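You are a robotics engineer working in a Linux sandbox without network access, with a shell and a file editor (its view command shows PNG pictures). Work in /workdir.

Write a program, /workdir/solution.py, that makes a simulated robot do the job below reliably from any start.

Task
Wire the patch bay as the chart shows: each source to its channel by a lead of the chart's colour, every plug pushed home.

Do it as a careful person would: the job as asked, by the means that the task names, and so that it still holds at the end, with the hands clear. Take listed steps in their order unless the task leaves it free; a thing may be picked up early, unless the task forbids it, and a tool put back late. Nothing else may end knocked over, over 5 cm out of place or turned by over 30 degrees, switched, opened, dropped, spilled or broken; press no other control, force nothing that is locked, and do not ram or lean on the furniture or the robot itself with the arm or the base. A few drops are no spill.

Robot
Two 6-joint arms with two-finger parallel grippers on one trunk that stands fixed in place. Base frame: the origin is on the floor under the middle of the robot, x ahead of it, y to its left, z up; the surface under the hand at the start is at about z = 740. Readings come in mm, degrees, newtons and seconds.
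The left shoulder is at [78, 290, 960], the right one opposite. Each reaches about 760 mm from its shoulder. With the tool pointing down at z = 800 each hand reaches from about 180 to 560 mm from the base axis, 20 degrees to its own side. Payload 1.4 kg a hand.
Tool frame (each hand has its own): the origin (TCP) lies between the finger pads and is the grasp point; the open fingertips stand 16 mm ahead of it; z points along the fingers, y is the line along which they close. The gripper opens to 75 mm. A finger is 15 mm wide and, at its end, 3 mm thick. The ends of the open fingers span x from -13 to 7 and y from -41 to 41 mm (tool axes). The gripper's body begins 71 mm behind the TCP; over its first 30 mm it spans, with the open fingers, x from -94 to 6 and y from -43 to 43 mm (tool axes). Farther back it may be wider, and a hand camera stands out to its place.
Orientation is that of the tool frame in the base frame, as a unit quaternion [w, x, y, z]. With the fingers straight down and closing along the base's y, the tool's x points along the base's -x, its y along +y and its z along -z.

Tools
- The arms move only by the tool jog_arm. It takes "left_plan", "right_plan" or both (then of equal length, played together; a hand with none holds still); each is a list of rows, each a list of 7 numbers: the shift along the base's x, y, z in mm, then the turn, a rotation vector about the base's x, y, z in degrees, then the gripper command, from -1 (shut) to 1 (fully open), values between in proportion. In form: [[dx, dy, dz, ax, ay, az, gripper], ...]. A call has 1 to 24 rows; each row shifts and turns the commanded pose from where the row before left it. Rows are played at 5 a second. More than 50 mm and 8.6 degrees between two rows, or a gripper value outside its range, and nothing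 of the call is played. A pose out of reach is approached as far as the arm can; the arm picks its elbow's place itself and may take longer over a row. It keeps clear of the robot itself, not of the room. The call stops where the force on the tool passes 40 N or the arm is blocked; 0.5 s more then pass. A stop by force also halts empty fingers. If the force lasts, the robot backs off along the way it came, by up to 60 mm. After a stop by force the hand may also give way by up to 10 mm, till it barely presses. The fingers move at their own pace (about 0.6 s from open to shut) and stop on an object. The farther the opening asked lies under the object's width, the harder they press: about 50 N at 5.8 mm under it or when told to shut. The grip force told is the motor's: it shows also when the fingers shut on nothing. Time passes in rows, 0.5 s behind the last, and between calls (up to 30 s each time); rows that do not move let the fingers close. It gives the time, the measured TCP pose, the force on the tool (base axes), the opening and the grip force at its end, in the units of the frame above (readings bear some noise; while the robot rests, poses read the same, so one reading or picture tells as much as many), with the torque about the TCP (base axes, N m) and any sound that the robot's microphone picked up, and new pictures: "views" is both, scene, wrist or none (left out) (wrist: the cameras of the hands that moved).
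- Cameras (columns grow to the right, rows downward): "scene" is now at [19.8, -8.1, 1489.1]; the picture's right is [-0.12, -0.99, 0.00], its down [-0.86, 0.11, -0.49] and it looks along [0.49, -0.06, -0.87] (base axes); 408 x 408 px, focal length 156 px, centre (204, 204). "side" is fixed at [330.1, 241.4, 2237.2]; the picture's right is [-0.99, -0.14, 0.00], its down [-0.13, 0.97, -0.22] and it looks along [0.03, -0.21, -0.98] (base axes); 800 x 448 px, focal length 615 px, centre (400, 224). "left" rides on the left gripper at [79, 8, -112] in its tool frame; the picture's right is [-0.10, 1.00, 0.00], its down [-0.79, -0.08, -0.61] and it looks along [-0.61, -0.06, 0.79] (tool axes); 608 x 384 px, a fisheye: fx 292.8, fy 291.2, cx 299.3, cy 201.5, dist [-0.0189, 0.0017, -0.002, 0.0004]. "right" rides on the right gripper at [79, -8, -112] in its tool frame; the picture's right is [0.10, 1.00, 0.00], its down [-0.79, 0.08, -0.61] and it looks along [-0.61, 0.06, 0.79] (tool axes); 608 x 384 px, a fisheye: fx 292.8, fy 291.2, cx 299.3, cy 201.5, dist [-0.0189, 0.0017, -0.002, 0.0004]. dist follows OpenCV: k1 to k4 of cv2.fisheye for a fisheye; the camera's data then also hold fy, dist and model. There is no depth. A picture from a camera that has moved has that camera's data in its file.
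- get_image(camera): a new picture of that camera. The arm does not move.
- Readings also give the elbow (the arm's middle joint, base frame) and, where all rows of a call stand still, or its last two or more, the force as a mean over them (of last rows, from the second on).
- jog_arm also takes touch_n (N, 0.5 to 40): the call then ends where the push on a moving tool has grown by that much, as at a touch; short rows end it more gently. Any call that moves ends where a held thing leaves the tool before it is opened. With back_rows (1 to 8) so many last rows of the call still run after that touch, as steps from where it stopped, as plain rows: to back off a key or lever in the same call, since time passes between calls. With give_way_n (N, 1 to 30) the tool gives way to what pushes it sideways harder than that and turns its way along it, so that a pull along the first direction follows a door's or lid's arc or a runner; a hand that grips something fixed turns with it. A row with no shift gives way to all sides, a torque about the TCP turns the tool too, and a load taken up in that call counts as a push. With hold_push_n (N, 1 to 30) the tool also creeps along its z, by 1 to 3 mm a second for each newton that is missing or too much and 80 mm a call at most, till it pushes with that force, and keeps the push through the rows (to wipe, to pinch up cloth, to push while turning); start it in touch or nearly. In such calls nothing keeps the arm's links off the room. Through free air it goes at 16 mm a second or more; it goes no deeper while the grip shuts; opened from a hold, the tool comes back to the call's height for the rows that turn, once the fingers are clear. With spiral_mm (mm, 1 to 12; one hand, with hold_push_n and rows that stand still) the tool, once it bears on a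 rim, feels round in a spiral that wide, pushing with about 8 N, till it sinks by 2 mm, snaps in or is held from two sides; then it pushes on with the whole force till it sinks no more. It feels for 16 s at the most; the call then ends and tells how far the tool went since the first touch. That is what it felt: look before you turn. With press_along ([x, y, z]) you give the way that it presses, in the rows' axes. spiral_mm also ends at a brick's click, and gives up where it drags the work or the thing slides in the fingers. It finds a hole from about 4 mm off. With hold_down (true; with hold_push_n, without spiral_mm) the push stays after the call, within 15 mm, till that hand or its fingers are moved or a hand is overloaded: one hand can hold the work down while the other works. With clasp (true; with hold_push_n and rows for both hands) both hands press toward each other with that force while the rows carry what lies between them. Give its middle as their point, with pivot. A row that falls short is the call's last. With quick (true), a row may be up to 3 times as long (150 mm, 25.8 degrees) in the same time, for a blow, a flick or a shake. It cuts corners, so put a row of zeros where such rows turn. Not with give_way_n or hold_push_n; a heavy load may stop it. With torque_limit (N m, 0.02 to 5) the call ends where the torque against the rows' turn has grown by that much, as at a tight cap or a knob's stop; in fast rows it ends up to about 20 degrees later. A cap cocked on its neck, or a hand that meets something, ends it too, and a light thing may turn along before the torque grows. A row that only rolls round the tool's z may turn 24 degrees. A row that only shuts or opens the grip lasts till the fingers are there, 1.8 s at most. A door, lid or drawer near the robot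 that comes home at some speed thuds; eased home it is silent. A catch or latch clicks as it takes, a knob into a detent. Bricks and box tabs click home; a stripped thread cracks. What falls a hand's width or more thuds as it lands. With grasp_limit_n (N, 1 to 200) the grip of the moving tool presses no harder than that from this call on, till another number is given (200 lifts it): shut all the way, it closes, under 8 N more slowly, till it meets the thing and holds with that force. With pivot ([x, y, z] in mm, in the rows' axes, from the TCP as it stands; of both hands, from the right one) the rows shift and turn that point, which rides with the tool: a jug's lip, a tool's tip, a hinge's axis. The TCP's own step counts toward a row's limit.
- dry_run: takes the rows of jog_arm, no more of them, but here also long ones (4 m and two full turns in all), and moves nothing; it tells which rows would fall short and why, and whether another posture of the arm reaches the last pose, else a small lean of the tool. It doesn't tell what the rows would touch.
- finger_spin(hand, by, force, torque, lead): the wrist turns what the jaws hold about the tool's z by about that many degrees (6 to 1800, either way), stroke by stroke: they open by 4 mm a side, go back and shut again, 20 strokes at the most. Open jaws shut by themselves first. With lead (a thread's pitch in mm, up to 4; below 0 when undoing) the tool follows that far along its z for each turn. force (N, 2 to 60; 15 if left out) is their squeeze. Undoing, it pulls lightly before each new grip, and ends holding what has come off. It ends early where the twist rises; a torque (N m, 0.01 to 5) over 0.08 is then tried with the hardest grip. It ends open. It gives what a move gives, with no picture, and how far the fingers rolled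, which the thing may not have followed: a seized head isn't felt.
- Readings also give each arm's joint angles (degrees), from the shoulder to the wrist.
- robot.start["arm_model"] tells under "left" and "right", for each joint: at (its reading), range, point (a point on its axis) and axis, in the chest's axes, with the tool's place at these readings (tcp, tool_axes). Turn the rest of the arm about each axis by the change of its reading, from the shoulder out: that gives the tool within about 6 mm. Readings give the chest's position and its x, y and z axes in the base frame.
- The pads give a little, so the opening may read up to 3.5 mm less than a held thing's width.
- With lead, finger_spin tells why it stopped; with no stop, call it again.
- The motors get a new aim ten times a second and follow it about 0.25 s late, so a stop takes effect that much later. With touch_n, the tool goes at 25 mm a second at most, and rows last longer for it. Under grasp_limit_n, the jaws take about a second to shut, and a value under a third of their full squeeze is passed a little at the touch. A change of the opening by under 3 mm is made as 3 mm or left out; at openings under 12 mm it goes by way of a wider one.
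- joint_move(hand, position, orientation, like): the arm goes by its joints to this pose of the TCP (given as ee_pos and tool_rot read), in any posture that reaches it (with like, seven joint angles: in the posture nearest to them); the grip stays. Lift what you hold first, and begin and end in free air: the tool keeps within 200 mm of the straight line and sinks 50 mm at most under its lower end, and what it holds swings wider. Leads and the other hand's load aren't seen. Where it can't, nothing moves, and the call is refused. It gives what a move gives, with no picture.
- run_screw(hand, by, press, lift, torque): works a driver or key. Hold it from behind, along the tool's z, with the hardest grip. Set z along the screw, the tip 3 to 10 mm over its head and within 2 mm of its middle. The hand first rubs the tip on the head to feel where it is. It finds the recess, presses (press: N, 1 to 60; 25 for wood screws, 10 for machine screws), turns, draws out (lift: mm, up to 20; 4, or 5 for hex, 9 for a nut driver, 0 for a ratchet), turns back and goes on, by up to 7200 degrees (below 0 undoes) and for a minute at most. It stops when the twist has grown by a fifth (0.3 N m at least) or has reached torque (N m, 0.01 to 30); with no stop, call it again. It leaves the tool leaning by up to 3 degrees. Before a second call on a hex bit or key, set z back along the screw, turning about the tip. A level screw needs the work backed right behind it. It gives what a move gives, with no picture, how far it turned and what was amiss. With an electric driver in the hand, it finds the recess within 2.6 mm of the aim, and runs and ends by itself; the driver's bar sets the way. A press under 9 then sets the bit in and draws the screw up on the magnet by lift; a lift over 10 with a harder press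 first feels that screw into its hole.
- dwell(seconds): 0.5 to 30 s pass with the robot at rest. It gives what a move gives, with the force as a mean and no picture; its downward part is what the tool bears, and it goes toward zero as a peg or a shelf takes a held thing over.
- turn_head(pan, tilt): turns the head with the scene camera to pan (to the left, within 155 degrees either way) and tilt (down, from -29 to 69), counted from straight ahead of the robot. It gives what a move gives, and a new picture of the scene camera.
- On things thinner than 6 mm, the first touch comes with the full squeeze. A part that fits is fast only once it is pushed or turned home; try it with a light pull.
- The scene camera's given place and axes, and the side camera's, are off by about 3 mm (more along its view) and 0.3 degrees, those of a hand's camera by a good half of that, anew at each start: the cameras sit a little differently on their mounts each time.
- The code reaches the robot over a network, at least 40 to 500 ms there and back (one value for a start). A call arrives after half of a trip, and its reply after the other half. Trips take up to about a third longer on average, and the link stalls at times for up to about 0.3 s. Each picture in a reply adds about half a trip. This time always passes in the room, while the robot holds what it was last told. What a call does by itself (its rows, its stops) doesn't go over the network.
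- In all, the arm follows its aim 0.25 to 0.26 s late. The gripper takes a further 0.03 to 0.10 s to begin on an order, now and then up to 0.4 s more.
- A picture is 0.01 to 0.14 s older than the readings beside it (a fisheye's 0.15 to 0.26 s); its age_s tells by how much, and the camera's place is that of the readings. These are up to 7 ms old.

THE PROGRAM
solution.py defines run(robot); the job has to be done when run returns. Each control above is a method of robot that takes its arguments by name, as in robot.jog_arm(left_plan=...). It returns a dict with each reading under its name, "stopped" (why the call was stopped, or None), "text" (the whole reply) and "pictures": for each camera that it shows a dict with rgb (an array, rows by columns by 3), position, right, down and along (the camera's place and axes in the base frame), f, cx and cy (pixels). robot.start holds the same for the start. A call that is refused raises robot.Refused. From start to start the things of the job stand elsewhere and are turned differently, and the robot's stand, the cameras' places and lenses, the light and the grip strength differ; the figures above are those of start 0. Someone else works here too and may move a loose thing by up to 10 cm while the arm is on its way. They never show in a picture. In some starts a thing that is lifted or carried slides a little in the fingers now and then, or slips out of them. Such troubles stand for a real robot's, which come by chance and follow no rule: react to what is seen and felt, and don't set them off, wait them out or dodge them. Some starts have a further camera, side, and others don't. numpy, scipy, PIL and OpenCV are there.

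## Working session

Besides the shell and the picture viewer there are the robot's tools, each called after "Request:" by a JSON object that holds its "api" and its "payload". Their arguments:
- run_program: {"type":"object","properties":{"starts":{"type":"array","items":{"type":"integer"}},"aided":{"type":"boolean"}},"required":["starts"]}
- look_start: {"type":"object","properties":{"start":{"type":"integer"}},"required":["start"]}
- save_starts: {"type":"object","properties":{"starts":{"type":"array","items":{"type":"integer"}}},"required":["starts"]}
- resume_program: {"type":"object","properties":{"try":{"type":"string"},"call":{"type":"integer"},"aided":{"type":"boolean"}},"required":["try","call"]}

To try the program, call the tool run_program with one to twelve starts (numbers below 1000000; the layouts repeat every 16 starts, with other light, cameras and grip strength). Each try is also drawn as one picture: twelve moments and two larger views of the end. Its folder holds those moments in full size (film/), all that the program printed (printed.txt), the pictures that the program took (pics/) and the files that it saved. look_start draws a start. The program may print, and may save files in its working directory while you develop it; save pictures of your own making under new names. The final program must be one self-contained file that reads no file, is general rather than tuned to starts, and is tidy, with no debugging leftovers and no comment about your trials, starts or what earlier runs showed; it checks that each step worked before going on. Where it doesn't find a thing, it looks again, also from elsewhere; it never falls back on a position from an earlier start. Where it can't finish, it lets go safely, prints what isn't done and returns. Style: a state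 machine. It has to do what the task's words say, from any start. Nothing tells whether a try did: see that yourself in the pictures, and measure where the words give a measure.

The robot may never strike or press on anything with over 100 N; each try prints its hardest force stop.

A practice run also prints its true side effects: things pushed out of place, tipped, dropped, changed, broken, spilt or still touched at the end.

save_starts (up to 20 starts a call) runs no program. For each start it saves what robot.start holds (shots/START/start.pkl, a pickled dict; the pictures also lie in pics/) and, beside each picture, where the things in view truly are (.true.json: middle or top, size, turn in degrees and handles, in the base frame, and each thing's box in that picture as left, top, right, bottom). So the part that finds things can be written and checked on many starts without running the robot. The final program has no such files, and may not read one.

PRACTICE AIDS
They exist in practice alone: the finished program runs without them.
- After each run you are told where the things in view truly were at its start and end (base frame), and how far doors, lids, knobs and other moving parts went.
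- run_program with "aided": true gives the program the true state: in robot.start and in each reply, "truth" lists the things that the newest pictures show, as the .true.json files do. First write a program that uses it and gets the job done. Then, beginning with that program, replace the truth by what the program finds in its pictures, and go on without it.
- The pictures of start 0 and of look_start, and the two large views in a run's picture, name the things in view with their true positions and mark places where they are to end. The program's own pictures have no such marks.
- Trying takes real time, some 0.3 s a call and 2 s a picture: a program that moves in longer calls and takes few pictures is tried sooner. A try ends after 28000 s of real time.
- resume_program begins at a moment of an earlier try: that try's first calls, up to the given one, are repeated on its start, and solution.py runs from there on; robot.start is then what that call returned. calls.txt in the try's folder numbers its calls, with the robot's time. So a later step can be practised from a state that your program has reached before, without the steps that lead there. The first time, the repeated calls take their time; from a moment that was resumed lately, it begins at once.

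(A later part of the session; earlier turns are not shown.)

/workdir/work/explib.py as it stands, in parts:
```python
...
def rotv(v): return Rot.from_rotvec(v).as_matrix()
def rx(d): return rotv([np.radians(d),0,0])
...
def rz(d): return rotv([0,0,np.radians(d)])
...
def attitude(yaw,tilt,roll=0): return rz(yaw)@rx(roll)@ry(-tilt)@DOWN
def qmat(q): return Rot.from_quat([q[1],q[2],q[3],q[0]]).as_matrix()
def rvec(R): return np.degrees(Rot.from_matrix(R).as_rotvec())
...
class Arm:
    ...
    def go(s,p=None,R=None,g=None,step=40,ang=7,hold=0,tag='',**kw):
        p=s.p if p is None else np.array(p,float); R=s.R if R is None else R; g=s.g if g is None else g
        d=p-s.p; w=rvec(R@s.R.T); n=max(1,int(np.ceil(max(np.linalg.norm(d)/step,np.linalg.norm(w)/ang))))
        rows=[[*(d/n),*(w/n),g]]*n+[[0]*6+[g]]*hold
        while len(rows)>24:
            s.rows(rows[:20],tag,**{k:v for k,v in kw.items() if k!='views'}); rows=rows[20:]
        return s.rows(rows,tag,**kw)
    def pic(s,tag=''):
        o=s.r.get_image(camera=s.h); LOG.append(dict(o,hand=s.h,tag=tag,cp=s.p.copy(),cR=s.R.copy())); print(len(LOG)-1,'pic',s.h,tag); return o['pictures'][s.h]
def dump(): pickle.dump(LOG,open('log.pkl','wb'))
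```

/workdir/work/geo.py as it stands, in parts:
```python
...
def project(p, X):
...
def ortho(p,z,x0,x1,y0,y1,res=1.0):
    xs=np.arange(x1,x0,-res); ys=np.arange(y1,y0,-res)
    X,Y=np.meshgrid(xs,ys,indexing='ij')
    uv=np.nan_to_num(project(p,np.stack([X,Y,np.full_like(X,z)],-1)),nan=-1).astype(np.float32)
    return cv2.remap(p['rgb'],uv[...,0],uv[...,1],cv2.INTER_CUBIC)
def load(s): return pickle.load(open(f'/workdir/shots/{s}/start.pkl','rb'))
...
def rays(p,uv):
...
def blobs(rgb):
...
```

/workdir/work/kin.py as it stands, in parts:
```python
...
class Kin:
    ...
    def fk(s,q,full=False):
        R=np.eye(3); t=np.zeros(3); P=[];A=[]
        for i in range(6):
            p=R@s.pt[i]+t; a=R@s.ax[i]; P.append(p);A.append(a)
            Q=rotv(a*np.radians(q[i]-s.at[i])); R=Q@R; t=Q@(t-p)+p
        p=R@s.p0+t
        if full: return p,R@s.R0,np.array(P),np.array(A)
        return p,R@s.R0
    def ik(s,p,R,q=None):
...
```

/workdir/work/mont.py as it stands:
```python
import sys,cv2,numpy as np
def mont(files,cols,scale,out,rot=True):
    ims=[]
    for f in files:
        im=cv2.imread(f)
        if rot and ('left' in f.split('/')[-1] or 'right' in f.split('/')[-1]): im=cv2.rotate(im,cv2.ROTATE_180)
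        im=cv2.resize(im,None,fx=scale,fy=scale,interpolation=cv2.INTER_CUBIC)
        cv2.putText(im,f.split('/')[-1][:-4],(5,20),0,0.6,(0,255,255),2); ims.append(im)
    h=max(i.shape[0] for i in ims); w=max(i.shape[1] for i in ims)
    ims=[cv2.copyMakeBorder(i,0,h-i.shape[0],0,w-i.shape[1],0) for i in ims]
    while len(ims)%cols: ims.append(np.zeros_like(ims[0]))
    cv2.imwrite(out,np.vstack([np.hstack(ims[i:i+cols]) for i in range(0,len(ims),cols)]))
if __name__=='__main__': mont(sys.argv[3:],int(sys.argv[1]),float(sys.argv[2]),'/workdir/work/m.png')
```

```bash
cd /workdir; cat > work/t3.py <<'E'
import sys; sys.path.insert(0,'work')
from geo import *; from explib import *
from scipy.optimize import least_squares
G=np.array([[0,(4-i)*44,z] for z in (66,30) for i in range(9)],float)
def fit(p,B,R,t):
    for gate in (10,6,3,2):
        uv=project(p,G@R.T+t); d=np.linalg.norm(uv[:,None]-B[None,:,:2],axis=2); ok=d.min(1)<gate
        if ok.sum()<6: return None
        m=B[d.argmin(1)[ok],:2]
        f=lambda v:np.r_[(project(p,G[ok]@(rotv(v[3:]/200)@R).T+t+v[:3])-m).ravel(),v[3:]*0.003]
        s=least_squares(f,np.zeros(6),loss='soft_l1',f_scale=0.5); R=rotv(s.x[3:]/200)@R; t=t+s.x[:3]
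    return ok.sum(),np.sqrt(np.mean(s.fun[:-3]**2)),R,t,np.where(ok)[0],m
def find(p):
    B=blobs(p['rgb']); D=rays(p,B[:,:2]); c=np.array(p['position']); H=[]
    for i in range(len(B)):
        for j in range(len(B)):
            if i==j or D[i,0]<0.2: continue
            a=D[i]/np.hypot(*D[i,:2]); b=D[j]/np.hypot(*D[j,:2])
            if a[2]-b[2]<0.03: continue
            r=36/(a[2]-b[2]); A=c+r*a; Bp=c+r*b
            if np.linalg.norm((A-Bp)[:2])>8 or not 730<Bp[2]<810: continue
            for yaw in range(-12,13,4):
              for roll in (-4,-2,0,2,4):
                R=rz(yaw)@rx(roll)
                for k in range(9):
                    t=(A+Bp)/2-R@[0,(4-k)*44,48]; uv=project(p,G@R.T+t)
                    H.append((np.exp(-np.linalg.norm(uv[:,None]-B[None,:,:2],axis=2).min(1)**2/32).sum(),R,t))
    H.sort(key=lambda h:-h[0]); F=[fit(p,B,h[1],h[2]) for h in H[:8]]; F=[f for f in F if f]
    return max(F,key=lambda f:f[0]-f[1]) if F else None
if __name__=='__main__':
  for s in (0,6,11):
    L=pickle.load(open(f'runs/003_start{s}/log.pkl','rb')); out=[]
    for i,o in enumerate(L):
        if 'right' not in o['pictures']: continue
        f=find(o['pictures']['right'])
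        if f is None: print(i,None); continue
        if s==0 or i>21: print(i,f[0],'%.2f'%f[1],f[3],rvec(f[2]),'cmd',o['cp'],'read',np.array(o['right_ee_pos']),o['right_joint angles'] if i<22 else '')
        p=dict(o['pictures']['right']); p.pop('rgb'); out.append((i,p,f,{k:v for k,v in o.items() if k!='pictures'}))
    pickle.dump(out,open(f'work/cal{s}.pkl','wb'))
E
time python3 work/t3.py | head -76
```

```text
1 16 0.08 [479.5 -65.3 754.7] [ 2.2 -0.7 -0.9] cmd [ 330. -100.  900.] read [ 327.8 -100.9  895. ] [43.3, 1.9, 0.0, 125.0, 27.7, 112.5, 37.6]
2 16 0.08 [476.4 -66.3 752.2] [ 2.  -0.  -0.9] cmd [330. -96. 900.] read [327.2 -98.8 895.2] [43.7, 1.9, 0.0, 125.0, 27.6, 112.8, 38.1]
3 16 0.09 [475.9 -65.6 751.6] [ 2.  -0.1 -0.8] cmd [330. -92. 900.] read [325.2 -95.8 895.3] [44.5, 2.0, 0.0, 124.9, 27.6, 113.1, 38.8]
4 16 0.10 [475.9 -66.1 751.2] [ 2.  -0.1 -0.7] cmd [330. -88. 900.] read [326.  -91.  898.1] [45.0, 2.1, 0.0, 124.3, 27.6, 113.3, 39.3]
5 16 0.10 [476.6 -64.8 752. ] [ 2.1 -0.  -0.8] cmd [330. -84. 900.] read [327.4 -86.6 898.6] [45.4, 2.7, 0.0, 123.6, 27.6, 113.5, 39.7]
6 17 0.10 [476.3 -66.5 751.2] [ 2.   0.2 -0.9] cmd [330. -88. 900.] read [327.9 -87.1 898.9] [45.3, 2.6, 0.0, 123.6, 27.6, 113.5, 39.7]
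7 17 0.10 [477.  -68.4 751.3] [ 1.9  0.1 -1. ] cmd [330. -92. 900.] read [328.7 -88.5 899.2] [45.0, 2.6, 0.0, 123.6, 27.5, 113.5, 39.6]
8 16 0.08 [476.7 -69.4 750.7] [ 1.8 -0.  -1. ] cmd [330. -96. 900.] read [328.5 -92.5 897.1] [44.6, 2.5, 0.0, 124.1, 27.6, 113.5, 39.1]
9 16 0.08 [477.5 -69.4 751.3] [ 1.9 -0.3 -1. ] cmd [ 330. -100.  900.] read [327.9 -97.2 896.4] [44.1, 2.0, 0.0, 124.7, 27.5, 113.5, 38.6]
10 16 0.09 [477.7 -68.5 751.8] [ 2.  -0.2 -1. ] cmd [ 330. -100.  904.] read [328.6 -97.2 898.6] [44.1, 1.7, 0.0, 124.7, 27.5, 113.5, 38.6]
11 16 0.10 [477.5 -69.  752.4] [ 1.9 -0.1 -1. ] cmd [ 330. -100.  908.] read [327.5 -98.8 899.9] [44.0, 1.3, 0.0, 124.7, 28.1, 113.5, 38.5]
12 16 0.09 [477.5 -68.9 752.1] [ 1.9 -0.  -1.1] cmd [ 330. -100.  912.] read [ 326.1 -100.8  902. ] [44.0, 0.9, 0.0, 124.5, 29.0, 113.5, 38.4]
13 16 0.08 [477.7 -68.4 752. ] [ 2.  -0.2 -1. ] cmd [ 330. -100.  908.] read [ 325.9 -100.8  901.8] [44.0, 0.9, 0.0, 124.5, 29.0, 113.5, 38.4]
14 16 0.10 [477.9 -67.8 752. ] [ 2.   0.  -1.1] cmd [ 330. -100.  904.] read [327.3 -99.5 902.2] [44.0, 0.9, 0.0, 124.6, 28.5, 113.5, 38.5]
15 16 0.09 [477.8 -68.  751.6] [ 2.  -0.1 -1.1] cmd [ 330. -100.  900.] read [329.8 -97.2 903.1] [44.0, 0.9, 0.0, 124.6, 27.6, 113.5, 38.5]
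16 16 0.11 [477.5 -68.6 751.4] [ 1.9  0.  -1. ] cmd [ 334. -100.  900.] read [331.6 -98.8 903.2] [43.6, 0.9, 0.0, 124.6, 27.5, 113.5, 38.1]
17 16 0.09 [477.9 -68.4 751.7] [ 1.9 -0.2 -0.9] cmd [ 338. -100.  900.] read [ 334.1 -101.   901.3] [43.0, 1.3, 0.0, 124.7, 27.0, 113.5, 37.6]
18 16 0.11 [478.1 -68.5 751.9] [ 1.9 -0.3 -1. ] cmd [ 342. -100.  900.] read [ 335.5 -103.5  897.9] [42.5, 2.0, 0.0, 124.6, 26.9, 113.3, 37.0]
19 16 0.10 [477.5 -68.4 751.8] [ 1.9 -0.  -0.9] cmd [ 338. -100.  900.] read [ 335.2 -103.1  898. ] [42.6, 2.0, 0.0, 124.6, 26.9, 113.3, 37.1]
20 16 0.10 [476.5 -66.3 752.1] [ 2.  -0.  -0.7] cmd [ 334. -100.  900.] read [ 334.2 -101.6  898. ] [42.9, 2.0, 0.0, 124.6, 27.0, 113.3, 37.2]
21 16 0.10 [475.2 -66.3 751.3] [ 2.   0.1 -0.7] cmd [ 330. -100.  900.] read [ 332.8 -101.4  897.2] [43.1, 1.9, 0.0, 124.8, 27.0, 113.3, 37.4]
22 16 0.15 [471.3 -71.2 744. ] [ 1.9  0.9 -1.1] cmd [356.1  19.2 843. ] read [358.3  16.7 846.5] 
23 17 0.07 [477.9 -69.9 758.7] [ 1.1 -2.   1. ] cmd [ 384.5 -208.1  879.5] read [ 382.8 -209.2  876.8] 
24 13 0.09 [466.1 -77.2 743.9] [ 1.3  1.6 -2.4] cmd [339.7 -48.9 857.3] read [338.8 -48.5 860.2] 
25 14 0.14 [472.9 -68.6 763. ] [ 1.  -3.2  1.8] cmd [ 328.3 -269.8  897.5] read [ 325.9 -272.5  893.4] 
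26 17 0.08 [479.1 -73.7 751.1] [ 1.6 -0.7 -1.9] cmd [396.5 -75.6 878.7] read [394.8 -75.2 882.3] 
27 9 0.22 [ 475.  -215.4  757.9] [ 0.3 -3.7 -0.3] cmd [ 356.4 -331.3  886.1] read [ 353.4 -332.3  885.8] 
28 14 0.12 [483.1 -78.2 758.7] [ 1.5 -1.3 -2.9] cmd [ 313.6 -158.   871.3] read [ 309.9 -158.6  870.5] 
29 17 0.13 [471.9 -76.3 753.8] [ 0.5 -2.   1. ] cmd [ 363.4 -270.8  905.6] read [ 360.9 -270.9  904.2] 
30 14 0.08 [474.4 -76.7 748.7] [ 1.7  0.5 -2.9] cmd [323.3 -35.8 891.5] read [320.6 -35.  892. ] 
31 10 0.10 [476.7 -80.9 760.5] [-0.3 -4.   0.1] cmd [ 327.2 -345.7  907. ] read [ 322.9 -346.   904.4] 
32 9 0.09 [493.8 -99.1 753.2] [-1.9 -4.8 -2.1] cmd [ 334.7 -377.   888.1] read [ 334.5 -374.1  893. ] 
33 11 0.05 [ 473.3 -124.1  747.3] [ 0.8  0.3 -3. ] cmd [ 329.4 -111.5  902.5] read [ 325.9 -110.4  901.4] 
34 16 0.10 [490.4 -73.6 766.4] [ 1.6 -3.7 -1. ] cmd [ 390.5 -202.5  883.1] read [ 386.8 -204.1  878.1] 
35 18 0.08 [460.2 -86.2 743.2] [-0.   2.  -3.1] cmd [384.4  -8.1 889.4] read [381.4  -4.4 890.9] 
36 17 0.12 [462.6 -75.2 752.1] [ 0.3 -1.8  2.1] cmd [ 384.8 -353.7  904.3] read [ 379.  -354.2  902.4] 
37 16 0.12 [489.1 -84.1 756.3] [ 0.1 -2.8 -2.1] cmd [ 372.2 -305.   865.7] read [ 371.1 -303.9  869.9] 
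38 13 0.09 [481.8 -73.6 756.8] [ 1.9 -1.1 -2.3] cmd [ 319.5 -114.1  864.2] read [ 315.8 -113.3  865.7] 
39 18 0.08 [470.7 -81.5 744.7] [ 0.4  0.9 -1.9] cmd [ 388.1 -114.5  902.9] read [ 384.3 -109.8  904.4] 
40 15 0.40 [474.  -69.5 758.1] [ 1.7 -2.7  1.9] cmd [ 399.7 -277.8  853.1] read [ 396.2 -278.8  851.8] 
41 13 0.12 [480.5 -82.3 759.8] [-0.2 -4.4  0.4] cmd [ 372.8 -326.   863.9] read [ 369.2 -325.7  860. ] 
42 16 0.10 [464.7 -79.  743.1] [ 1.   1.7 -2.8] cmd [362.8 -27.3 895.4] read [358.2 -24.7 897.3] 
43 12 0.11 [468.2 -25.3 761.2] [ 0.7 -2.9  2. ] cmd [ 319.9 -294.6  855.5] read [ 323.2 -295.9  857.6] 
44 18 0.10 [481.8 -72.5 752.6] [ 1.9 -1.  -2.1] cmd [397.5 -54.6 901.2] read [390.2 -56.3 902.3] 
45 12 0.10 [478.5 -75.1 752.2] [ 1.  -1.2 -0.1] cmd [ 372.1 -169.9  836.9] read [ 372.6 -161.5  843.4] 
46 16 0.09 [474.7 -74.4 747.9] [ 1.7  0.  -2.3] cmd [355.5 -50.3 856.6] read [352.3 -48.2 857.8] 
47 6 0.09 [ 474.3 -117.5  752.6] [ 1.8 -1.4  0.5] cmd [ 396.8 -211.3  856.6] read [ 393.7 -212.7  856.3] 
22 16 0.09 [ 498.8 -180.1  735.1] [3.1 0.9 3.5] cmd [356.1  19.2 843. ] read [356.   15.7 848.6] 
23 17 0.08 [ 512.5 -174.6  755. ] [ 2.8 -1.3  5.5] cmd [ 384.5 -208.1  879.5] read [ 382.7 -209.7  876.4] 
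24 14 0.08 [ 497.2 -232.   734.2] [2.4 1.3 2.2] cmd [339.7 -48.9 857.3] read [336.6 -47.6 859.9] 
25 13 0.12 [ 510.9 -176.9  759.3] [ 2.3 -1.6  5.5] cmd [ 328.3 -269.8  897.5] read [ 327.6 -273.   893.4] 
26 16 0.10 [ 502.2 -186.   742.2] [2.4 0.6 2.3] cmd [396.5 -75.6 878.7] read [393.1 -74.1 881.9] 
27 14 0.10 [ 510.5 -187.2  756.5] [ 1.5 -1.3  3.9] cmd [ 356.4 -331.3  886.1] read [ 350.6 -332.2  884.4] 
28 15 0.10 [ 509.1 -185.3  750.7] [ 3.  -0.6  2.6] cmd [ 313.6 -158.   871.3] read [ 307.5 -158.5  867.7] 
29 13 0.10 [ 512.8 -184.7  755.4] [ 1.9 -1.1  3.9] cmd [ 363.4 -270.8  905.6] read [ 360.9 -272.   904.9] 
30 16 0.09 [ 497.3 -187.5  738.7] [2.6 1.  1.9] cmd [323.3 -35.8 891.5] read [320.1 -34.2 892.6] 
31 16 0.08 [ 510.  -183.7  760.8] [ 1.4 -1.8  4.8] cmd [ 327.2 -345.7  907. ] read [ 321.8 -347.8  905.4] 
32 16 0.10 [ 520.8 -199.7  759. ] [ 0.1 -2.8  2.9] cmd [ 334.7 -377.   888.1] read [ 332.3 -374.9  893.3] 
33 15 0.07 [ 501.4 -231.9  739.2] [2.1 1.1 2.1] cmd [ 329.4 -111.5  902.5] read [ 325.6 -109.2  901.8] 
34 16 0.10 [ 516.8 -178.8  758.6] [ 3.1 -1.8  4.1] cmd [ 390.5 -202.5  883.1] read [ 385.4 -204.9  877.8] 
35 18 0.09 [ 490.9 -194.1  737.1] [1.7 1.2 1.9] cmd [384.4  -8.1 889.4] read [378.9  -4.9 890.3] 
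36 16 0.14 [ 506.5 -179.6  755.1] [ 1.8 -1.3  5.6] cmd [ 384.8 -353.7  904.3] read [ 382.4 -356.2  901.7] 
37 12 0.10 [ 518.3 -188.7  755.7] [ 1.7 -2.   2.8] cmd [ 372.2 -305.   865.7] read [ 373.3 -304.9  871.1] 
38 14 0.08 [ 509.3 -226.7  743.8] [3.1 0.  3. ] cmd [ 319.5 -114.1  864.2] read [ 311.7 -114.4  862.7] 
39 18 0.09 [ 504.4 -182.7  740.5] [2.6 0.4 3.2] cmd [ 388.1 -114.5  902.9] read [ 382.2 -110.3  903. ] 
40 13 0.09 [ 511.9 -180.   757.1] [ 2.7 -1.7  5. ] cmd [ 399.7 -277.8  853.1] read [ 396.7 -281.1  850.7] 
41 12 0.08 [ 513.7 -186.4  760.5] [ 1.5 -2.1  4.6] cmd [ 372.8 -326.   863.9] read [ 369.3 -327.4  859.1] 
42 16 0.12 [ 498.6 -183.1  735.8] [2.9 0.4 2.5] cmd [362.8 -27.3 895.4] read [357.6 -24.  896.9] 
43 10 0.07 [ 509.3 -178.7  757.6] [ 2.2 -1.4  5.5] cmd [ 319.9 -294.6  855.5] read [ 323.2 -295.8  859. ] 
44 18 0.09 [ 506.2 -179.5  743.3] [ 3.1 -0.2  3.1] cmd [397.5 -54.6 901.2] read [389.3 -54.1 900.5] 
45 12 0.14 [ 508.8 -183.8  745.6] [ 2.4 -0.2  3.9] cmd [ 372.1 -169.9  836.9] read [ 370.6 -163.3  842.1] 
46 15 0.26 [ 502.1 -186.4  736.5] [2.8 0.7 2.1] cmd [355.5 -50.3 856.6] read [349.9 -46.  855.6] 
47 11 0.10 [ 509.8 -224.3  745.7] [ 2.5 -0.1  4.5] cmd [ 396.8 -211.3  856.6] read [ 393.8 -214.7  856.5] 
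22 16 0.27 [ 435.4 -185.5  734.4] [ 2.2  3.7 -7.6] cmd [356.1  19.2 843. ] read [358.6  17.  846.3] 
23 18 0.09 [ 452.2 -171.9  749. ] [ 3.4  1.3 -4.6] cmd [ 384.5 -208.1  879.5] read [ 384.4 -209.8  877.2] 
24 16 0.08 [ 429.5 -192.4  737.5] [ 1.4  4.2 -9.4] cmd [339.7 -48.9 857.3] read [339.1 -48.  861.3] 
real	0m35.079s
user	0m34.990s
sys	0m0.262s
```

```bash
cd /workdir; cat > work/t4.py <<'E'
import sys; sys.path.insert(0,'work')
from geo import *; from explib import *; from kin import Kin,J
from scipy.optimize import least_squares
np.set_printoptions(precision=2,suppress=True,linewidth=200)
for s in (0,6,11):
    C=pickle.load(open(f'work/cal{s}.pkl','rb')); K=Kin(load(s),'right'); D=[]
    med=np.median([c[2][3][1] for c in C]); prev=K.at
    for i,p,f,o in C:
        q=np.array(o['right_joint angles'])[J]; T=np.array(o['right_ee_pos']); R=qmat(o['right_tool_rot'])
        qc,_=K.ik(o['cp'],o['cR'],q); lag=qc-q; dq=q-prev; prev=q
        if f[1]>0.2 or f[0]<9: continue
        t=f[3]+f[2]@[0,44*np.round((med-4-f[3][1])/44),0]
        pp,RR,P,A=K.fk(q,True)
        com=T+R@[-40,0,-110]
        tau=np.zeros(6)
        for j in range(6):
            for m,x,frm in ((1.0,com,5),(0.5,P[4],3),(1.0,(P[2]+P[3])/2,2),(1.3,(P[1]+P[2])/2,1)):
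                if j<=frm: tau[j]+=A[j]@np.cross((x-P[j])/1000,[0,0,-9.81*m])
        D.append(dict(i=i,q=q,T=T,R=R,P=P,A=A,t=t,Rb=f[2],tau=tau,lag=lag,dq=dq,c=np.array(p['position']),fk=pp-T))
    def res(v,use):
        r=[]
        for d in D:
            e=v[3:9]*use[0]+v[9:15]*d['tau']*use[1]+v[15:21]*np.tanh(d['lag']/0.3)*use[2]+v[27:33]*np.tanh(d['tau']/0.2)*use[4]+use[5]*v[33:39]*np.radians(d['q']-K.at)
            R=np.eye(3); t=np.zeros(3)
            for j in range(6):
                Q=rotv(d['A'][j]*np.radians(e[j])); t=R@(d['P'][j]-Q@d['P'][j])+t; R=R@Q
            Q=rotv(d['R']@np.radians(v[24:27])*use[3]); tt=Q@(d['t']-d['c'])+d['c']+d['R']@v[21:24]*use[3]
            B=R@tt+t; Rb=R@Q@d['Rb']
            w=1 if d['i']>21 else 0.4
            r.append(w*np.r_[B-[v[0],v[1],740],rvec(Rb@rz(-v[2]))*[4,2,4]])
        return np.r_[np.concatenate(r),v[3:9]/2,v[9:15]/.5,v[15:21]/1,v[21:24]/2,v[24:27]/.3,v[27:33]/1,v[33:39]/1]
    print('start',s,len(D),'fk err',np.std([d['fk'] for d in D],0))
    for use in ([1,0,0,0,0,0],[1,1,0,1,0,0],[1,0,1,1,0,0],[1,1,1,1,0,0],[1,1,1,1,1,0],[1,1,1,1,1,1]):
        v=np.zeros(39); v[:2]=D[0]['t'][:2]
        o=least_squares(res,v,args=(use,)); r=o.fun[:6*len(D)].reshape(-1,6)[[d['i']>21 for d in D]]
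        print(use,'rms',np.sqrt((r**2).mean(0))/[1,1,1,4,2,4])
        if sum(use)>=4: print('   bay',o.x[:3],'off',o.x[3:9],'flex',o.x[9:15],'lash',o.x[15:21],'cam',o.x[21:27],'gl',o.x[27:33],'gain',o.x[33:39])
print(np.array([d['tau'] for d in D[-8:]])); print(np.array([d['lag'] for d in D[-8:]]))
E
time python3 work/t4.py
```

```text
start 0 44 fk err [0.25 0.25 0.25]
[1, 0, 0, 0, 0, 0] rms [7.83 7.09 4.83 0.76 1.01 1.7 ]
[1, 1, 0, 1, 0, 0] rms [6.05 6.47 2.62 0.54 0.66 1.64]
[1, 0, 1, 1, 0, 0] rms [4.42 6.63 3.52 0.54 0.68 0.71]
[1, 1, 1, 1, 0, 0] rms [4.08 6.39 2.22 0.53 0.53 0.7 ]
   bay [481.08 -82.73  -3.7 ] off [-0.42  3.66  2.72 -1.77  1.77  2.3 ] flex [-0.   -0.17 -0.59  2.37  0.45  0.01] lash [-0.07 -0.32 -0.08 -0.47 -0.34 -1.51] cam [-1.93  4.52  0.12 -0.04 -0.49 -0.16] gl [0. 0. 0. 0. 0. 0.] gain [0. 0. 0. 0. 0. 0.]
[1, 1, 1, 1, 1, 0] rms [4.01 6.42 2.2  0.53 0.53 0.7 ]
   bay [480.99 -81.73  -3.49] off [-0.28  2.96  2.16 -2.83  1.75  2.21] flex [ 0.   -0.17 -0.61  2.11  0.37  0.01] lash [-0.07 -0.32 -0.09 -0.49 -0.33 -1.51] cam [-2.06  4.18  0.7  -0.06 -0.55 -0.14] gl [-0.    0.74  0.54  1.47  0.11  0.22] gain [0. 0. 0. 0. 0. 0.]
[1, 1, 1, 1, 1, 1] rms [4.08 6.17 2.27 0.5  0.49 0.72]
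   bay [481.5  -84.27  -3.69] off [-0.54  2.51  0.7  -2.9   1.8   2.04] flex [-0.   -0.18 -0.14 -0.34 -0.35  0.03] lash [-0.06 -0.32 -0.12 -0.49 -0.33 -1.3 ] cam [-2.82  4.32  2.66 -0.16 -0.6  -0.15] gl [-0.    0.63  0.18  1.01 -0.73  0.66] gain [ 0.4   0.01 -0.46 -2.95 -1.73 -0.2 ]
start 6 46 fk err [0.25 0.27 0.27]
[1, 0, 0, 0, 0, 0] rms [4.1  5.   2.93 0.5  0.55 1.22]
[1, 1, 0, 1, 0, 0] rms [3.06 4.66 1.34 0.4  0.41 1.18]
[1, 0, 1, 1, 0, 0] rms [2.51 2.6  1.94 0.33 0.45 0.44]
[1, 1, 1, 1, 0, 0] rms [2.27 2.5  1.69 0.29 0.37 0.44]
   bay [ 503.26 -200.69    3.21] off [-0.49  0.53  2.3  -0.51  2.23 -0.83] flex [ 0.   -0.02 -0.28  1.28 -0.23  0.04] lash [-0.34 -0.09 -0.05 -0.46 -0.55 -1.04] cam [ 2.14 -1.06  1.56 -0.11 -0.38  0.01] gl [0. 0. 0. 0. 0. 0.] gain [0. 0. 0. 0. 0. 0.]
[1, 1, 1, 1, 1, 0] rms [2.21 2.33 1.65 0.28 0.38 0.44]
   bay [ 502.78 -196.67    3.85] off [ 0.04  0.46  2.02 -1.39  2.22 -0.94] flex [ 0.   -0.02 -0.36  0.9  -0.72  0.03] lash [-0.33 -0.12 -0.08 -0.49 -0.53 -1.03] cam [ 2.14 -1.49  2.28 -0.15 -0.47  0.03] gl [0.   0.11 0.51 1.46 0.29 0.56] gain [0. 0. 0. 0. 0. 0.]
[1, 1, 1, 1, 1, 1] rms [2.16 2.34 1.55 0.27 0.38 0.45]
   bay [ 502.37 -196.54    3.87] off [-0.05 -0.09  0.66 -1.18  2.25 -0.8 ] flex [ 0.    0.03 -0.05 -0.3  -0.25  0.04] lash [-0.28 -0.11 -0.08 -0.48 -0.52 -0.95] cam [ 1.98 -1.76  3.21 -0.13 -0.41  0.05] gl [ 0.   -0.02  0.17  1.43  0.46  0.74] gain [ 0.17  0.24  0.38 -1.02  0.48 -0.11]
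start 11 46 fk err [0.2  0.2  0.23]
[1, 0, 0, 0, 0, 0] rms [5.76 5.85 3.18 0.7  0.97 1.98]
[1, 1, 0, 1, 0, 0] rms [4.44 5.66 1.61 0.61 0.69 1.87]
[1, 0, 1, 1, 0, 0] rms [3.28 2.88 1.91 0.43 0.7  0.68]
[1, 1, 1, 1, 0, 0] rms [3.06 3.   1.57 0.44 0.58 0.67]
   bay [ 455.27 -203.45   -7.5 ] off [-1.43  0.79  3.16 -2.86  2.45 -2.29] flex [-0.   -0.07 -0.34  1.13  0.5  -0.06] lash [-0.17 -0.02  0.16 -0.6  -0.9  -1.53] cam [ 3.35  0.17  2.04  0.11 -0.92 -0.07] gl [0. 0. 0. 0. 0. 0.] gain [0. 0. 0. 0. 0. 0.]
[1, 1, 1, 1, 1, 0] rms [3.06 2.87 1.53 0.42 0.6  0.66]
   bay [ 453.96 -201.56   -7.2 ] off [-1.14  0.35  2.74 -2.37  2.45 -2.27] flex [ 0.   -0.04 -0.38  1.6  -1.14 -0.04] lash [-0.19 -0.    0.17 -0.59 -0.84 -1.5 ] cam [ 3.54  0.28  2.89  0.11 -1.1  -0.08] gl [-0.    0.09  0.68 -0.51  0.83 -0.79] gain [0. 0. 0. 0. 0. 0.]
[1, 1, 1, 1, 1, 1] rms [3.06 2.79 1.49 0.38 0.58 0.68]
   bay [ 453.6  -200.04   -6.9 ] off [-0.84  0.65  1.63 -2.77  2.52 -2.34] flex [ 0.   -0.15 -0.04  0.17 -0.47 -0.03] lash [-0.13  0.01  0.17 -0.59 -0.79 -1.31] cam [ 2.89 -0.14  3.43  0.03 -0.94 -0.06] gl [ 0.    0.16  0.41 -0.57  1.26 -0.52] gain [ 0.27  0.86 -0.26 -1.62  1.12 -0.29]
[[ 0.    6.7   4.95  0.7   0.12 -0.  ]
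 [ 0.    5.22  4.92  0.76  0.23  0.  ]
 [ 0.    8.86  5.26  0.46 -0.23  0.  ]
 [ 0.    4.09  5.03  0.77  0.1   0.  ]
 [ 0.    7.05  5.63  1.11 -0.04 -0.01]
 [ 0.    6.74  4.91  0.77 -0.11  0.01]
 [ 0.    7.88  5.09  0.73 -0.23  0.01]
 [ 0.    7.53  4.95  0.49  0.13 -0.  ]]
[[ 0.09  0.9  -1.61  1.3  -1.04 -0.99]
 [-0.21 -0.6   0.05 -0.46 -1.1  -1.08]
 [-0.15  1.15 -0.88  1.14  1.21  1.13]
 [-0.4   0.27  0.05  0.64 -1.48 -1.65]
 [-0.22  1.14 -1.1  -0.29  0.91  0.93]
 [-0.67  0.88  0.36  0.21  0.47 -1.18]
 [-0.43  0.99 -0.85  1.19  1.16  0.98]
 [-0.15  1.14 -1.3   1.04 -1.06 -1.08]]
real	0m52.705s
user	0m59.392s
sys	0m0.040s
```

```bash
cd /workdir; sed -i "s/^def dump(): .*/def dump(): pickle.dump(LOG,open('log.pkl','wb'))\n_F=open('out.txt','w')\ndef print(*a): _F.write(' '.join(map(str,a))+'\\\\n'); _F.flush()/" work/explib.py; tail -4 work/explib.py
cat > work/e3.py <<'E'
def bluefind(p,near,z=747):
    x0,y0=near[0]+60,near[1]+60
    im=ortho(p,z,x0-120,x0,y0-120,y0,0.5).astype(float)
    m=((im[...,2]>1.3*im[...,0]+10)&(im[...,2]>im[...,1])).astype(np.uint8)
    m=cv2.morphologyEx(m,cv2.MORPH_OPEN,cv2.getStructuringElement(cv2.MORPH_ELLIPSE,(19,19)))
    n,lab,st,cen=cv2.connectedComponentsWithStats(m)
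    c=[np.array([x0-cen[i][1]/2,y0-cen[i][0]/2]) for i in range(1,n) if st[i][4]>800]
    print('blobs',c)
    return min(c,key=lambda a:np.linalg.norm(a-near[:2]))
def run(robot):
    L=Arm(robot,'left'); R=Arm(robot,'right')
    L.go([330,150,900],attitude(-80,30),g=-1,hold=2)
    R.go([500,-330,900],attitude(85,0),hold=2,views='wrist')
    o=R.go([522,-375,800],attitude(90,15),g=0.4,hold=2,views='wrist')
    c=bluefind(o['pictures']['right'],np.array([522,-370]))
    o=R.go([c[0],c[1]-5,800],attitude(90,35),g=0.0,hold=2,views='wrist')
    o=R.go([c[0],c[1]-5,780],attitude(90,35),g=0.0,hold=2,views='wrist')
    c2=bluefind(o['pictures']['right'],c,753)
    e=R.mp-R.p
    R.go([c2[0]-e[0],c[1]-8,778],hold=1,views='wrist')
    o=R.go(R.p+[0,0,-35],step=3,touch_n=5,views='wrist',tag='touch'); print(o['text'])
    R.go(hold=2,tag='still')
    R.go(g=-1,hold=3,views='wrist',tag='grip')
    R.go(R.p+[0,0,30],hold=1,views='wrist')
    R.go(R.p+[0,0,80],hold=1,views='both'); 
    R.go([400,-300,900],attitude(60,35),hold=1,views='both'); L.pic(); robot.get_image(camera='side')
    R.go([350,-200,1000],attitude(30,35),hold=4,views='wrist'); L.pic()
    R.go([350,-200,1100],attitude(0,35),hold=4,views='wrist'); L.pic()
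    robot.dwell(seconds=2); L.pic()
    R.go([350,-200,950],attitude(0,35),step=20,hold=2,views='wrist'); L.pic()
    R.go([390,-150,800],attitude(0,35),step=20,hold=2,views='both'); L.pic(); robot.get_image(camera='side')
    dump()
E
(cat work/explib.py; sed -n '2,/^def load/p' work/geo.py | head -n -1; cat work/e3.py) > solution.py
```

```text
        o=s.r.get_image(camera=s.h); LOG.append(dict(o,hand=s.h,tag=tag,cp=s.p.copy(),cR=s.R.copy())); print(len(LOG)-1,'pic',s.h,tag); return o['pictures'][s.h]
def dump(): pickle.dump(LOG,open('log.pkl','wb'))
_F=open('out.txt','w')
def print(*a): _F.write(' '.join(map(str,a))+'\n'); _F.flush()
```

Request:
{"api": "run_program", "payload": {"starts": [0]}}

```text
start 0: the program ran to its end; ended at 41 s after 25 calls; force stops 0; side effects: wp blue lead b is still touched; picture: runs/004_start0/film.png
truly, at the start (base frame, mm): red patch lead middle [504.0, 341.0, 743.0]; red patch plug middle [540.0, 241.0, 747.0], turned 129.0 degrees; red patch plug middle [501.0, 234.0, 747.0], turned 145.0 degrees; red patch lead middle [337.0, -376.0, 743.0]; red patch plug middle [333.0, -269.0, 747.0], turned 132.0 degrees; red patch plug middle [294.0, -278.0, 747.0], turned 159.0 degrees; red patch lead middle [636.0, -510.0, 743.0]; red patch plug middle [659.0, -406.0, 747.0], turned 117.0 degrees; red patch plug middle [620.0, -404.0, 747.0], turned 144.0 degrees; blue patch lead middle [337.0, 304.0, 743.0]; blue patch plug middle [335.0, 197.0, 747.0], turned 0.0 degrees; blue patch plug middle [296.0, 205.0, 747.0], turned 110.0 degrees; blue patch lead middle [541.0, -471.0, 743.0]; blue patch plug middle [562.0, -367.0, 747.0], turned 15.0 degrees; blue patch plug middle [522.0, -366.0, 747.0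], turned 108.0 degrees; blue patch lead middle [392.0, -82.0, 743.0]
truly, at the end (base frame, mm): red patch lead middle [504.0, 341.0, 743.0]; red patch plug middle [540.0, 241.0, 747.0], turned 129.0 degrees; red patch plug middle [501.0, 234.0, 747.0], turned 145.0 degrees; red patch lead middle [337.0, -376.0, 743.0]; red patch plug middle [334.0, -269.0, 747.0], turned -168.0 degrees; red patch plug middle [294.0, -278.0, 747.0], turned 74.0 degrees; red patch lead middle [636.0, -510.0, 743.0]; red patch plug middle [659.0, -406.0, 747.0], turned 117.0 degrees; red patch plug middle [620.0, -404.0, 747.0], turned 144.0 degrees; blue patch lead middle [337.0, 304.0, 743.0]; blue patch plug middle [335.0, 197.0, 747.0], turned 0.0 degrees; blue patch plug middle [296.0, 205.0, 747.0], turned 110.0 degrees; blue patch lead middle [276.0, -138.0, 758.0]; blue patch plug middle [302.0, -235.0, 747.0], turned 44.0 degrees; blue patch plug middle [398.0, -157.0, 788.0], turned 88.0 degrees; blue patch lead middle [392.0, -82.0, 743.0]
```

```bash
cd /workdir; D=$(ls -d runs/*|tail -1); grep -v '^left_\|^right_\|^chest\|^head' $D/out.txt; python3 work/mont.py 3 1 $(ls $D/pics/*right.png | tail -n +2|head -9)
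```

```text
0 left  t 3.6 cmd [330. 150. 900.] err [ 0.8 -0.4  3. ] [0.6 0.1 0.4] F [2.0, -1.6, 1.8] w 0.0 36.9 None 2.3s
1 right  t 7.4 cmd [ 500. -330.  900.] err [-2.   1.1  4.9] [ 0.1 -0.6 -0.5] F [-7.9, -0.2, -0.8] w 75.1 0.0 None 3.3s
2 right  t 9.1 cmd [ 522. -375.  800.] err [-5.2 -1.6  1.9] [-0.7  0.7 -0.5] F [-2.4, 0.8, 0.7] w 52.9 0.0 None 1.9s
blobs [array([ 570.8, -368.7]), array([ 529.2, -370.4])]
3 right  t 10.9 cmd [ 529.2 -375.4  800. ] err [ 0.3 -2.4  5.2] [-1.2 -0.7 -0. ] F [-6.2, 2.8, 1.2] w 37.0 0.1 None 1.9s
4 right  t 12.3 cmd [ 529.2 -375.4  780. ] err [ 2.  -2.4 10.2] [-1.2 -0.9  0. ] F [-1.0, 1.1, 1.6] w 37.0 0.1 None 1.6s
blobs [array([ 566. , -377.1]), array([ 527.2, -379.9])]
5 right  t 13.5 cmd [ 525.2 -378.4  778. ] err [2.6 0.6 7.7] [-1.  -0.4  0.1] F [0.4, 1.4, 0.9] w 37.0 0.0 None 1.4s
6 right touch t 16.7 cmd [ 525.2 -378.4  743. ] err [ 4.5 -0.8 16. ] [-1.1 -0.9  0.1] F [-1.6, 0.7, 3.3] w 37.0 0.1 None 2.9s
t: 16.7
right joints allow a turn about the tool's z of: [50.0, 0.0]
7 right still t 18.0 cmd [ 525.2 -378.4  743. ] err [ 4.5 -0.8 16. ] [-1.1 -0.9  0.1] F [-1.3, 0.6, 3.9] w 37.0 0.1 None 0.9s
8 right grip t 19.7 cmd [ 525.2 -378.4  743. ] err [ 9.1 -1.4 15.6] [-1.1 -2.   0.3] F [-1.5, 0.4, 2.9] w 12.7 50.0 None 2.7s
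9 right  t 20.9 cmd [ 525.2 -378.4  773. ] err [ -3.9   2.7 -10.9] [-0.1  1.   0.2] F [-0.1, 0.6, -0.7] w 12.4 49.7 None 2.7s
10 right  t 22.3 cmd [ 525.2 -378.4  853. ] err [-0.3  1.7 -9.2] [-0.2  0.5  0.2] F [0.3, 1.6, -2.3] w 12.4 50.0 None 3.5s
11 right  t 24.4 cmd [ 400. -300.  900.] err [-0.3 -0.3 -1.4] [0.7 0.  0.7] F [1.5, -2.3, 0.1] w 12.4 50.7 None 5.5s
12 pic left 
13 right  t 27.6 cmd [ 350. -200. 1000.] err [-1.7 -0.9 -8.7] [-0.3  0.9  0.5] F [0.3, -0.5, -2.5] w 12.4 49.9 None 6.2s
14 pic left 
15 right  t 30.5 cmd [ 350. -200. 1100.] err [-1.3 -1.1 -2.4] [ 0.6 -0.2  0.5] F [-2.1, -3.0, -4.0] w 12.4 50.2 None 5.3s
16 pic left 
17 pic left 
18 right  t 36.5 cmd [ 350. -200.  950.] err [-1.  -0.8  1.8] [0.2 0.4 0.4] F [0.2, -0.4, 2.7] w 12.4 49.8 None 6.0s
19 pic left 
20 right  t 39.8 cmd [ 390. -150.  800.] err [-2.   0.   2.4] [0.6 0.3 0.5] F [-0.2, -0.7, 1.7] w 12.4 50.3 None 8.2s
21 pic left 
```

View /workdir/work/m.png

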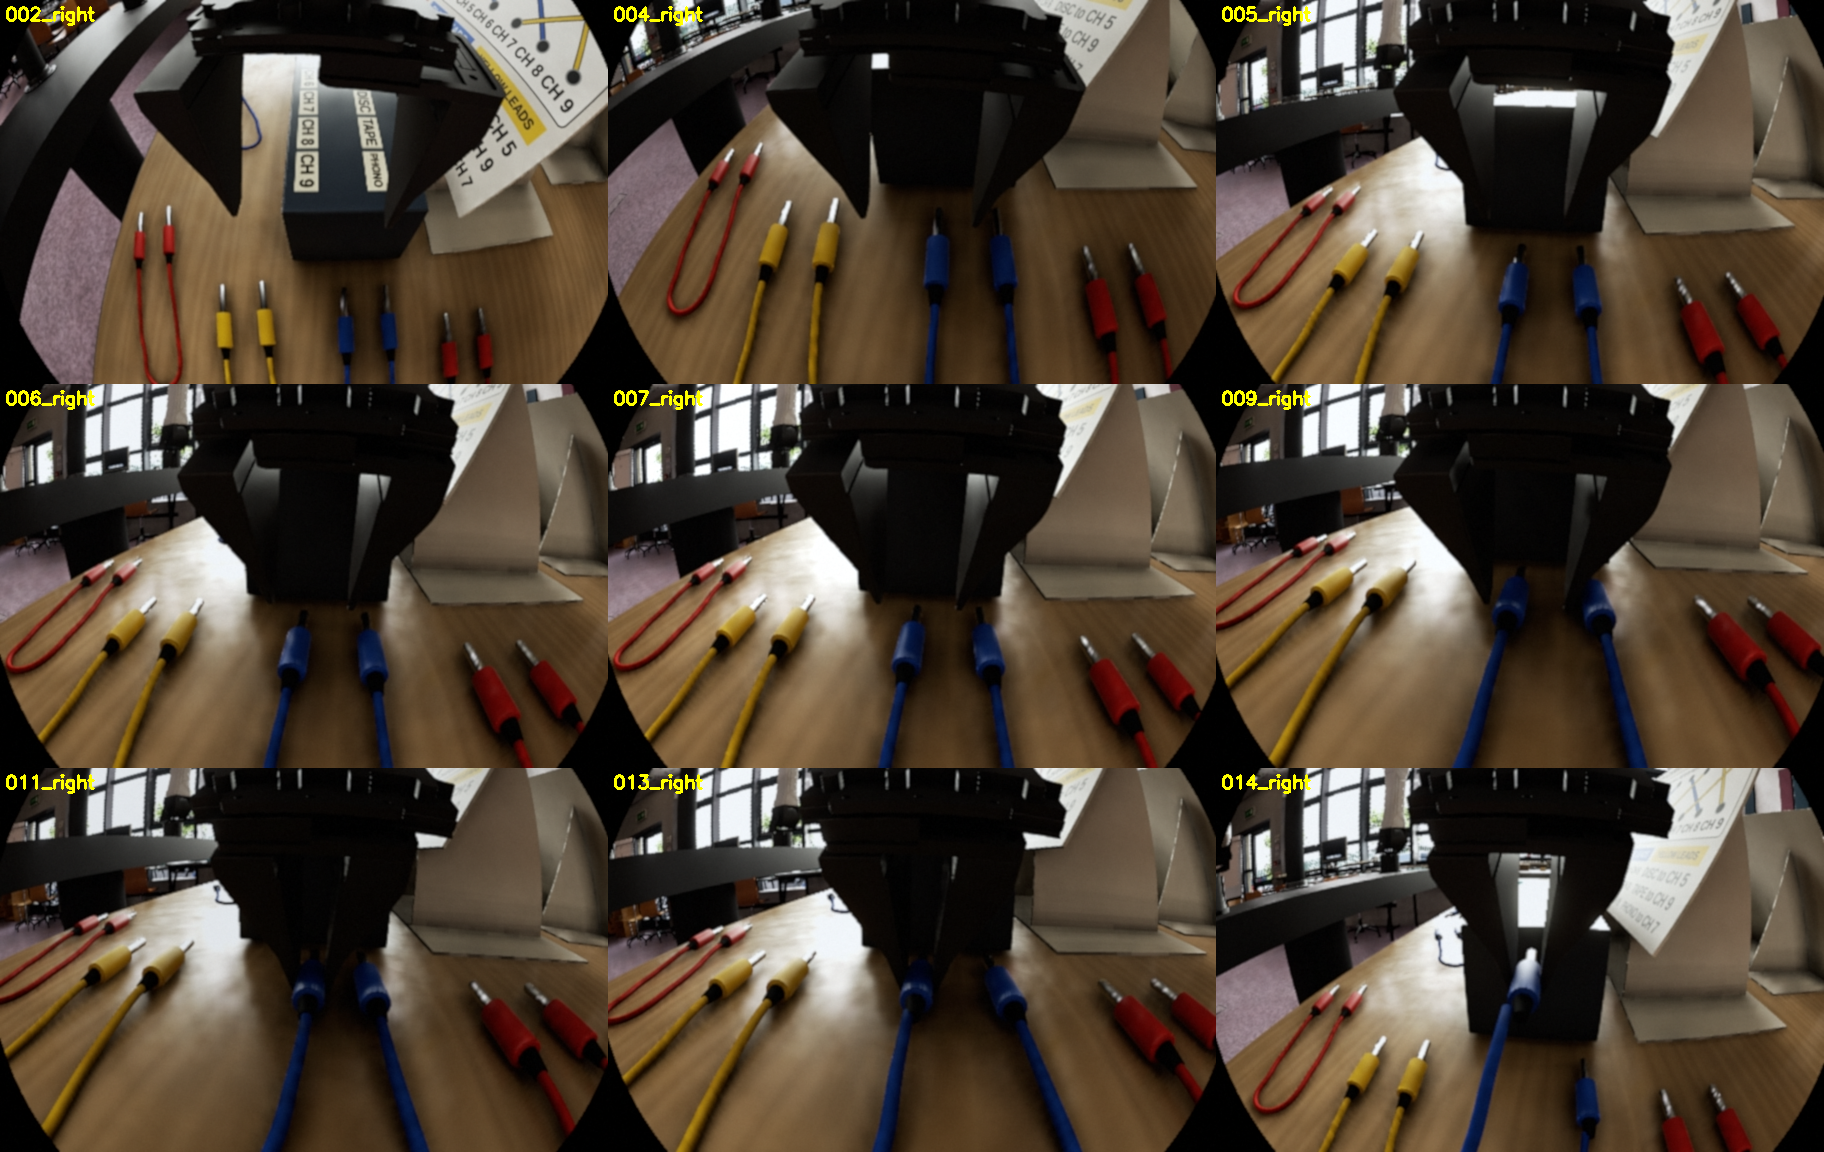

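```bash
cd /workdir; D=$(ls -d runs/*|tail -1); ls $D/pics/*.png | tail -n 19 | xargs -n1 basename | tr '\n' ' '; python3 work/mont.py 3 1 $(ls $D/pics/*left.png | tail -n +2) $(ls $D/pics/*right.png | tail -n 2) $(ls $D/pics/*side.png | tail -n 1); python3 -c "
import cv2; a=cv2.imread('work/m.png'); cv2.imwrite('work/m.png',cv2.resize(a,None,fx=0.8,fy=0.8,interpolation=cv2.INTER_AREA))"
```

```text
011_right.png 013_right.png 014_right.png 014_scene.png 015_right.png 015_scene.png 016_left.png 017_side.png 018_right.png 019_left.png 020_right.png 022_left.png 024_left.png 025_right.png 027_left.png 028_right.png 028_scene.png 029_left.png 030_side.png 
```

View /workdir/work/m.png

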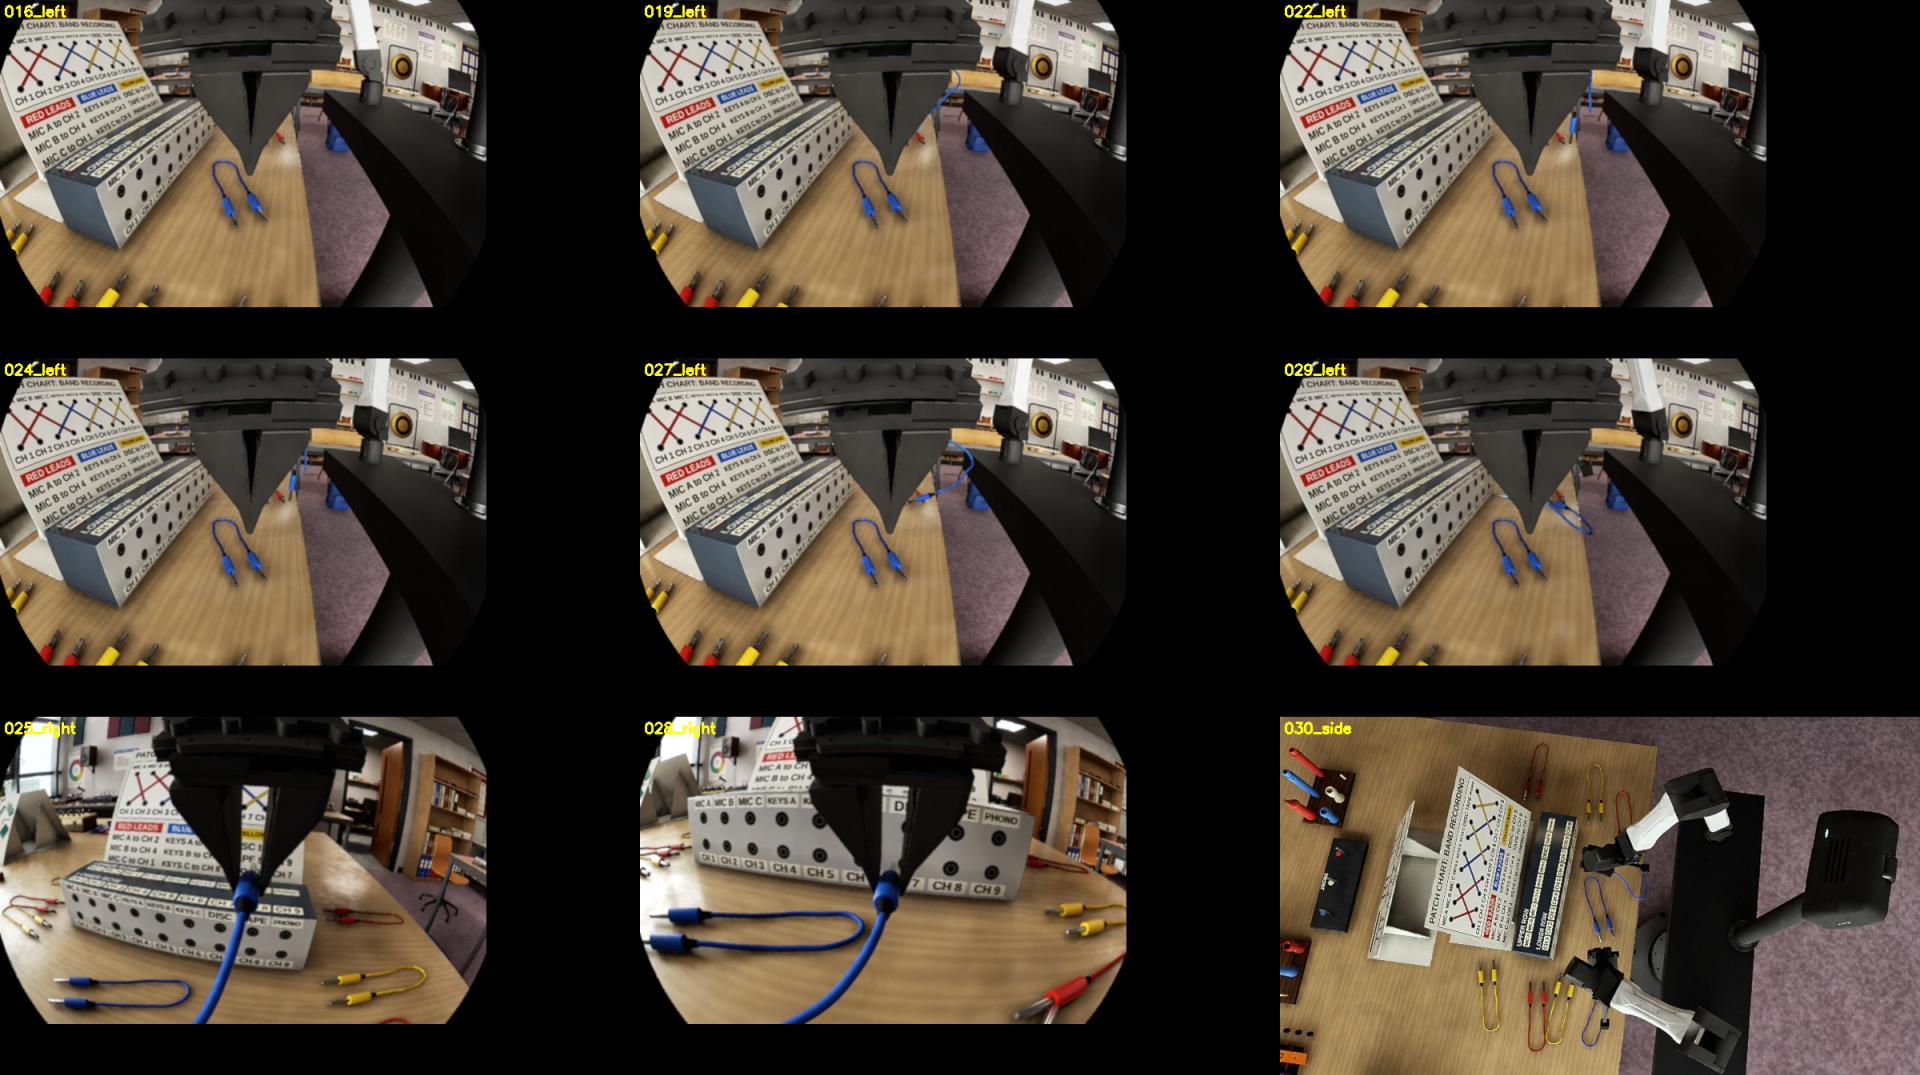

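```bash
cd /workdir; D=$(ls -d runs/*|tail -1); python3 -c "
import cv2,numpy as np
D='$D/pics/'
a=[cv2.resize(cv2.imread(D+n+'_left.png')[::-1,::-1][60:260,300:460],None,fx=2.5,fy=2.5,interpolation=cv2.INTER_CUBIC) for n in ('019','024','027','029')]
b=[cv2.resize(cv2.imread(D+n+'_right.png')[::-1,::-1][160:260,265:345],None,fx=5,fy=5,interpolation=cv2.INTER_CUBIC) for n in ('011','014','025','028')]
cv2.imwrite('work/m.png',np.vstack([np.hstack(a),np.hstack(b)]))"
```

```text
(no output)
```

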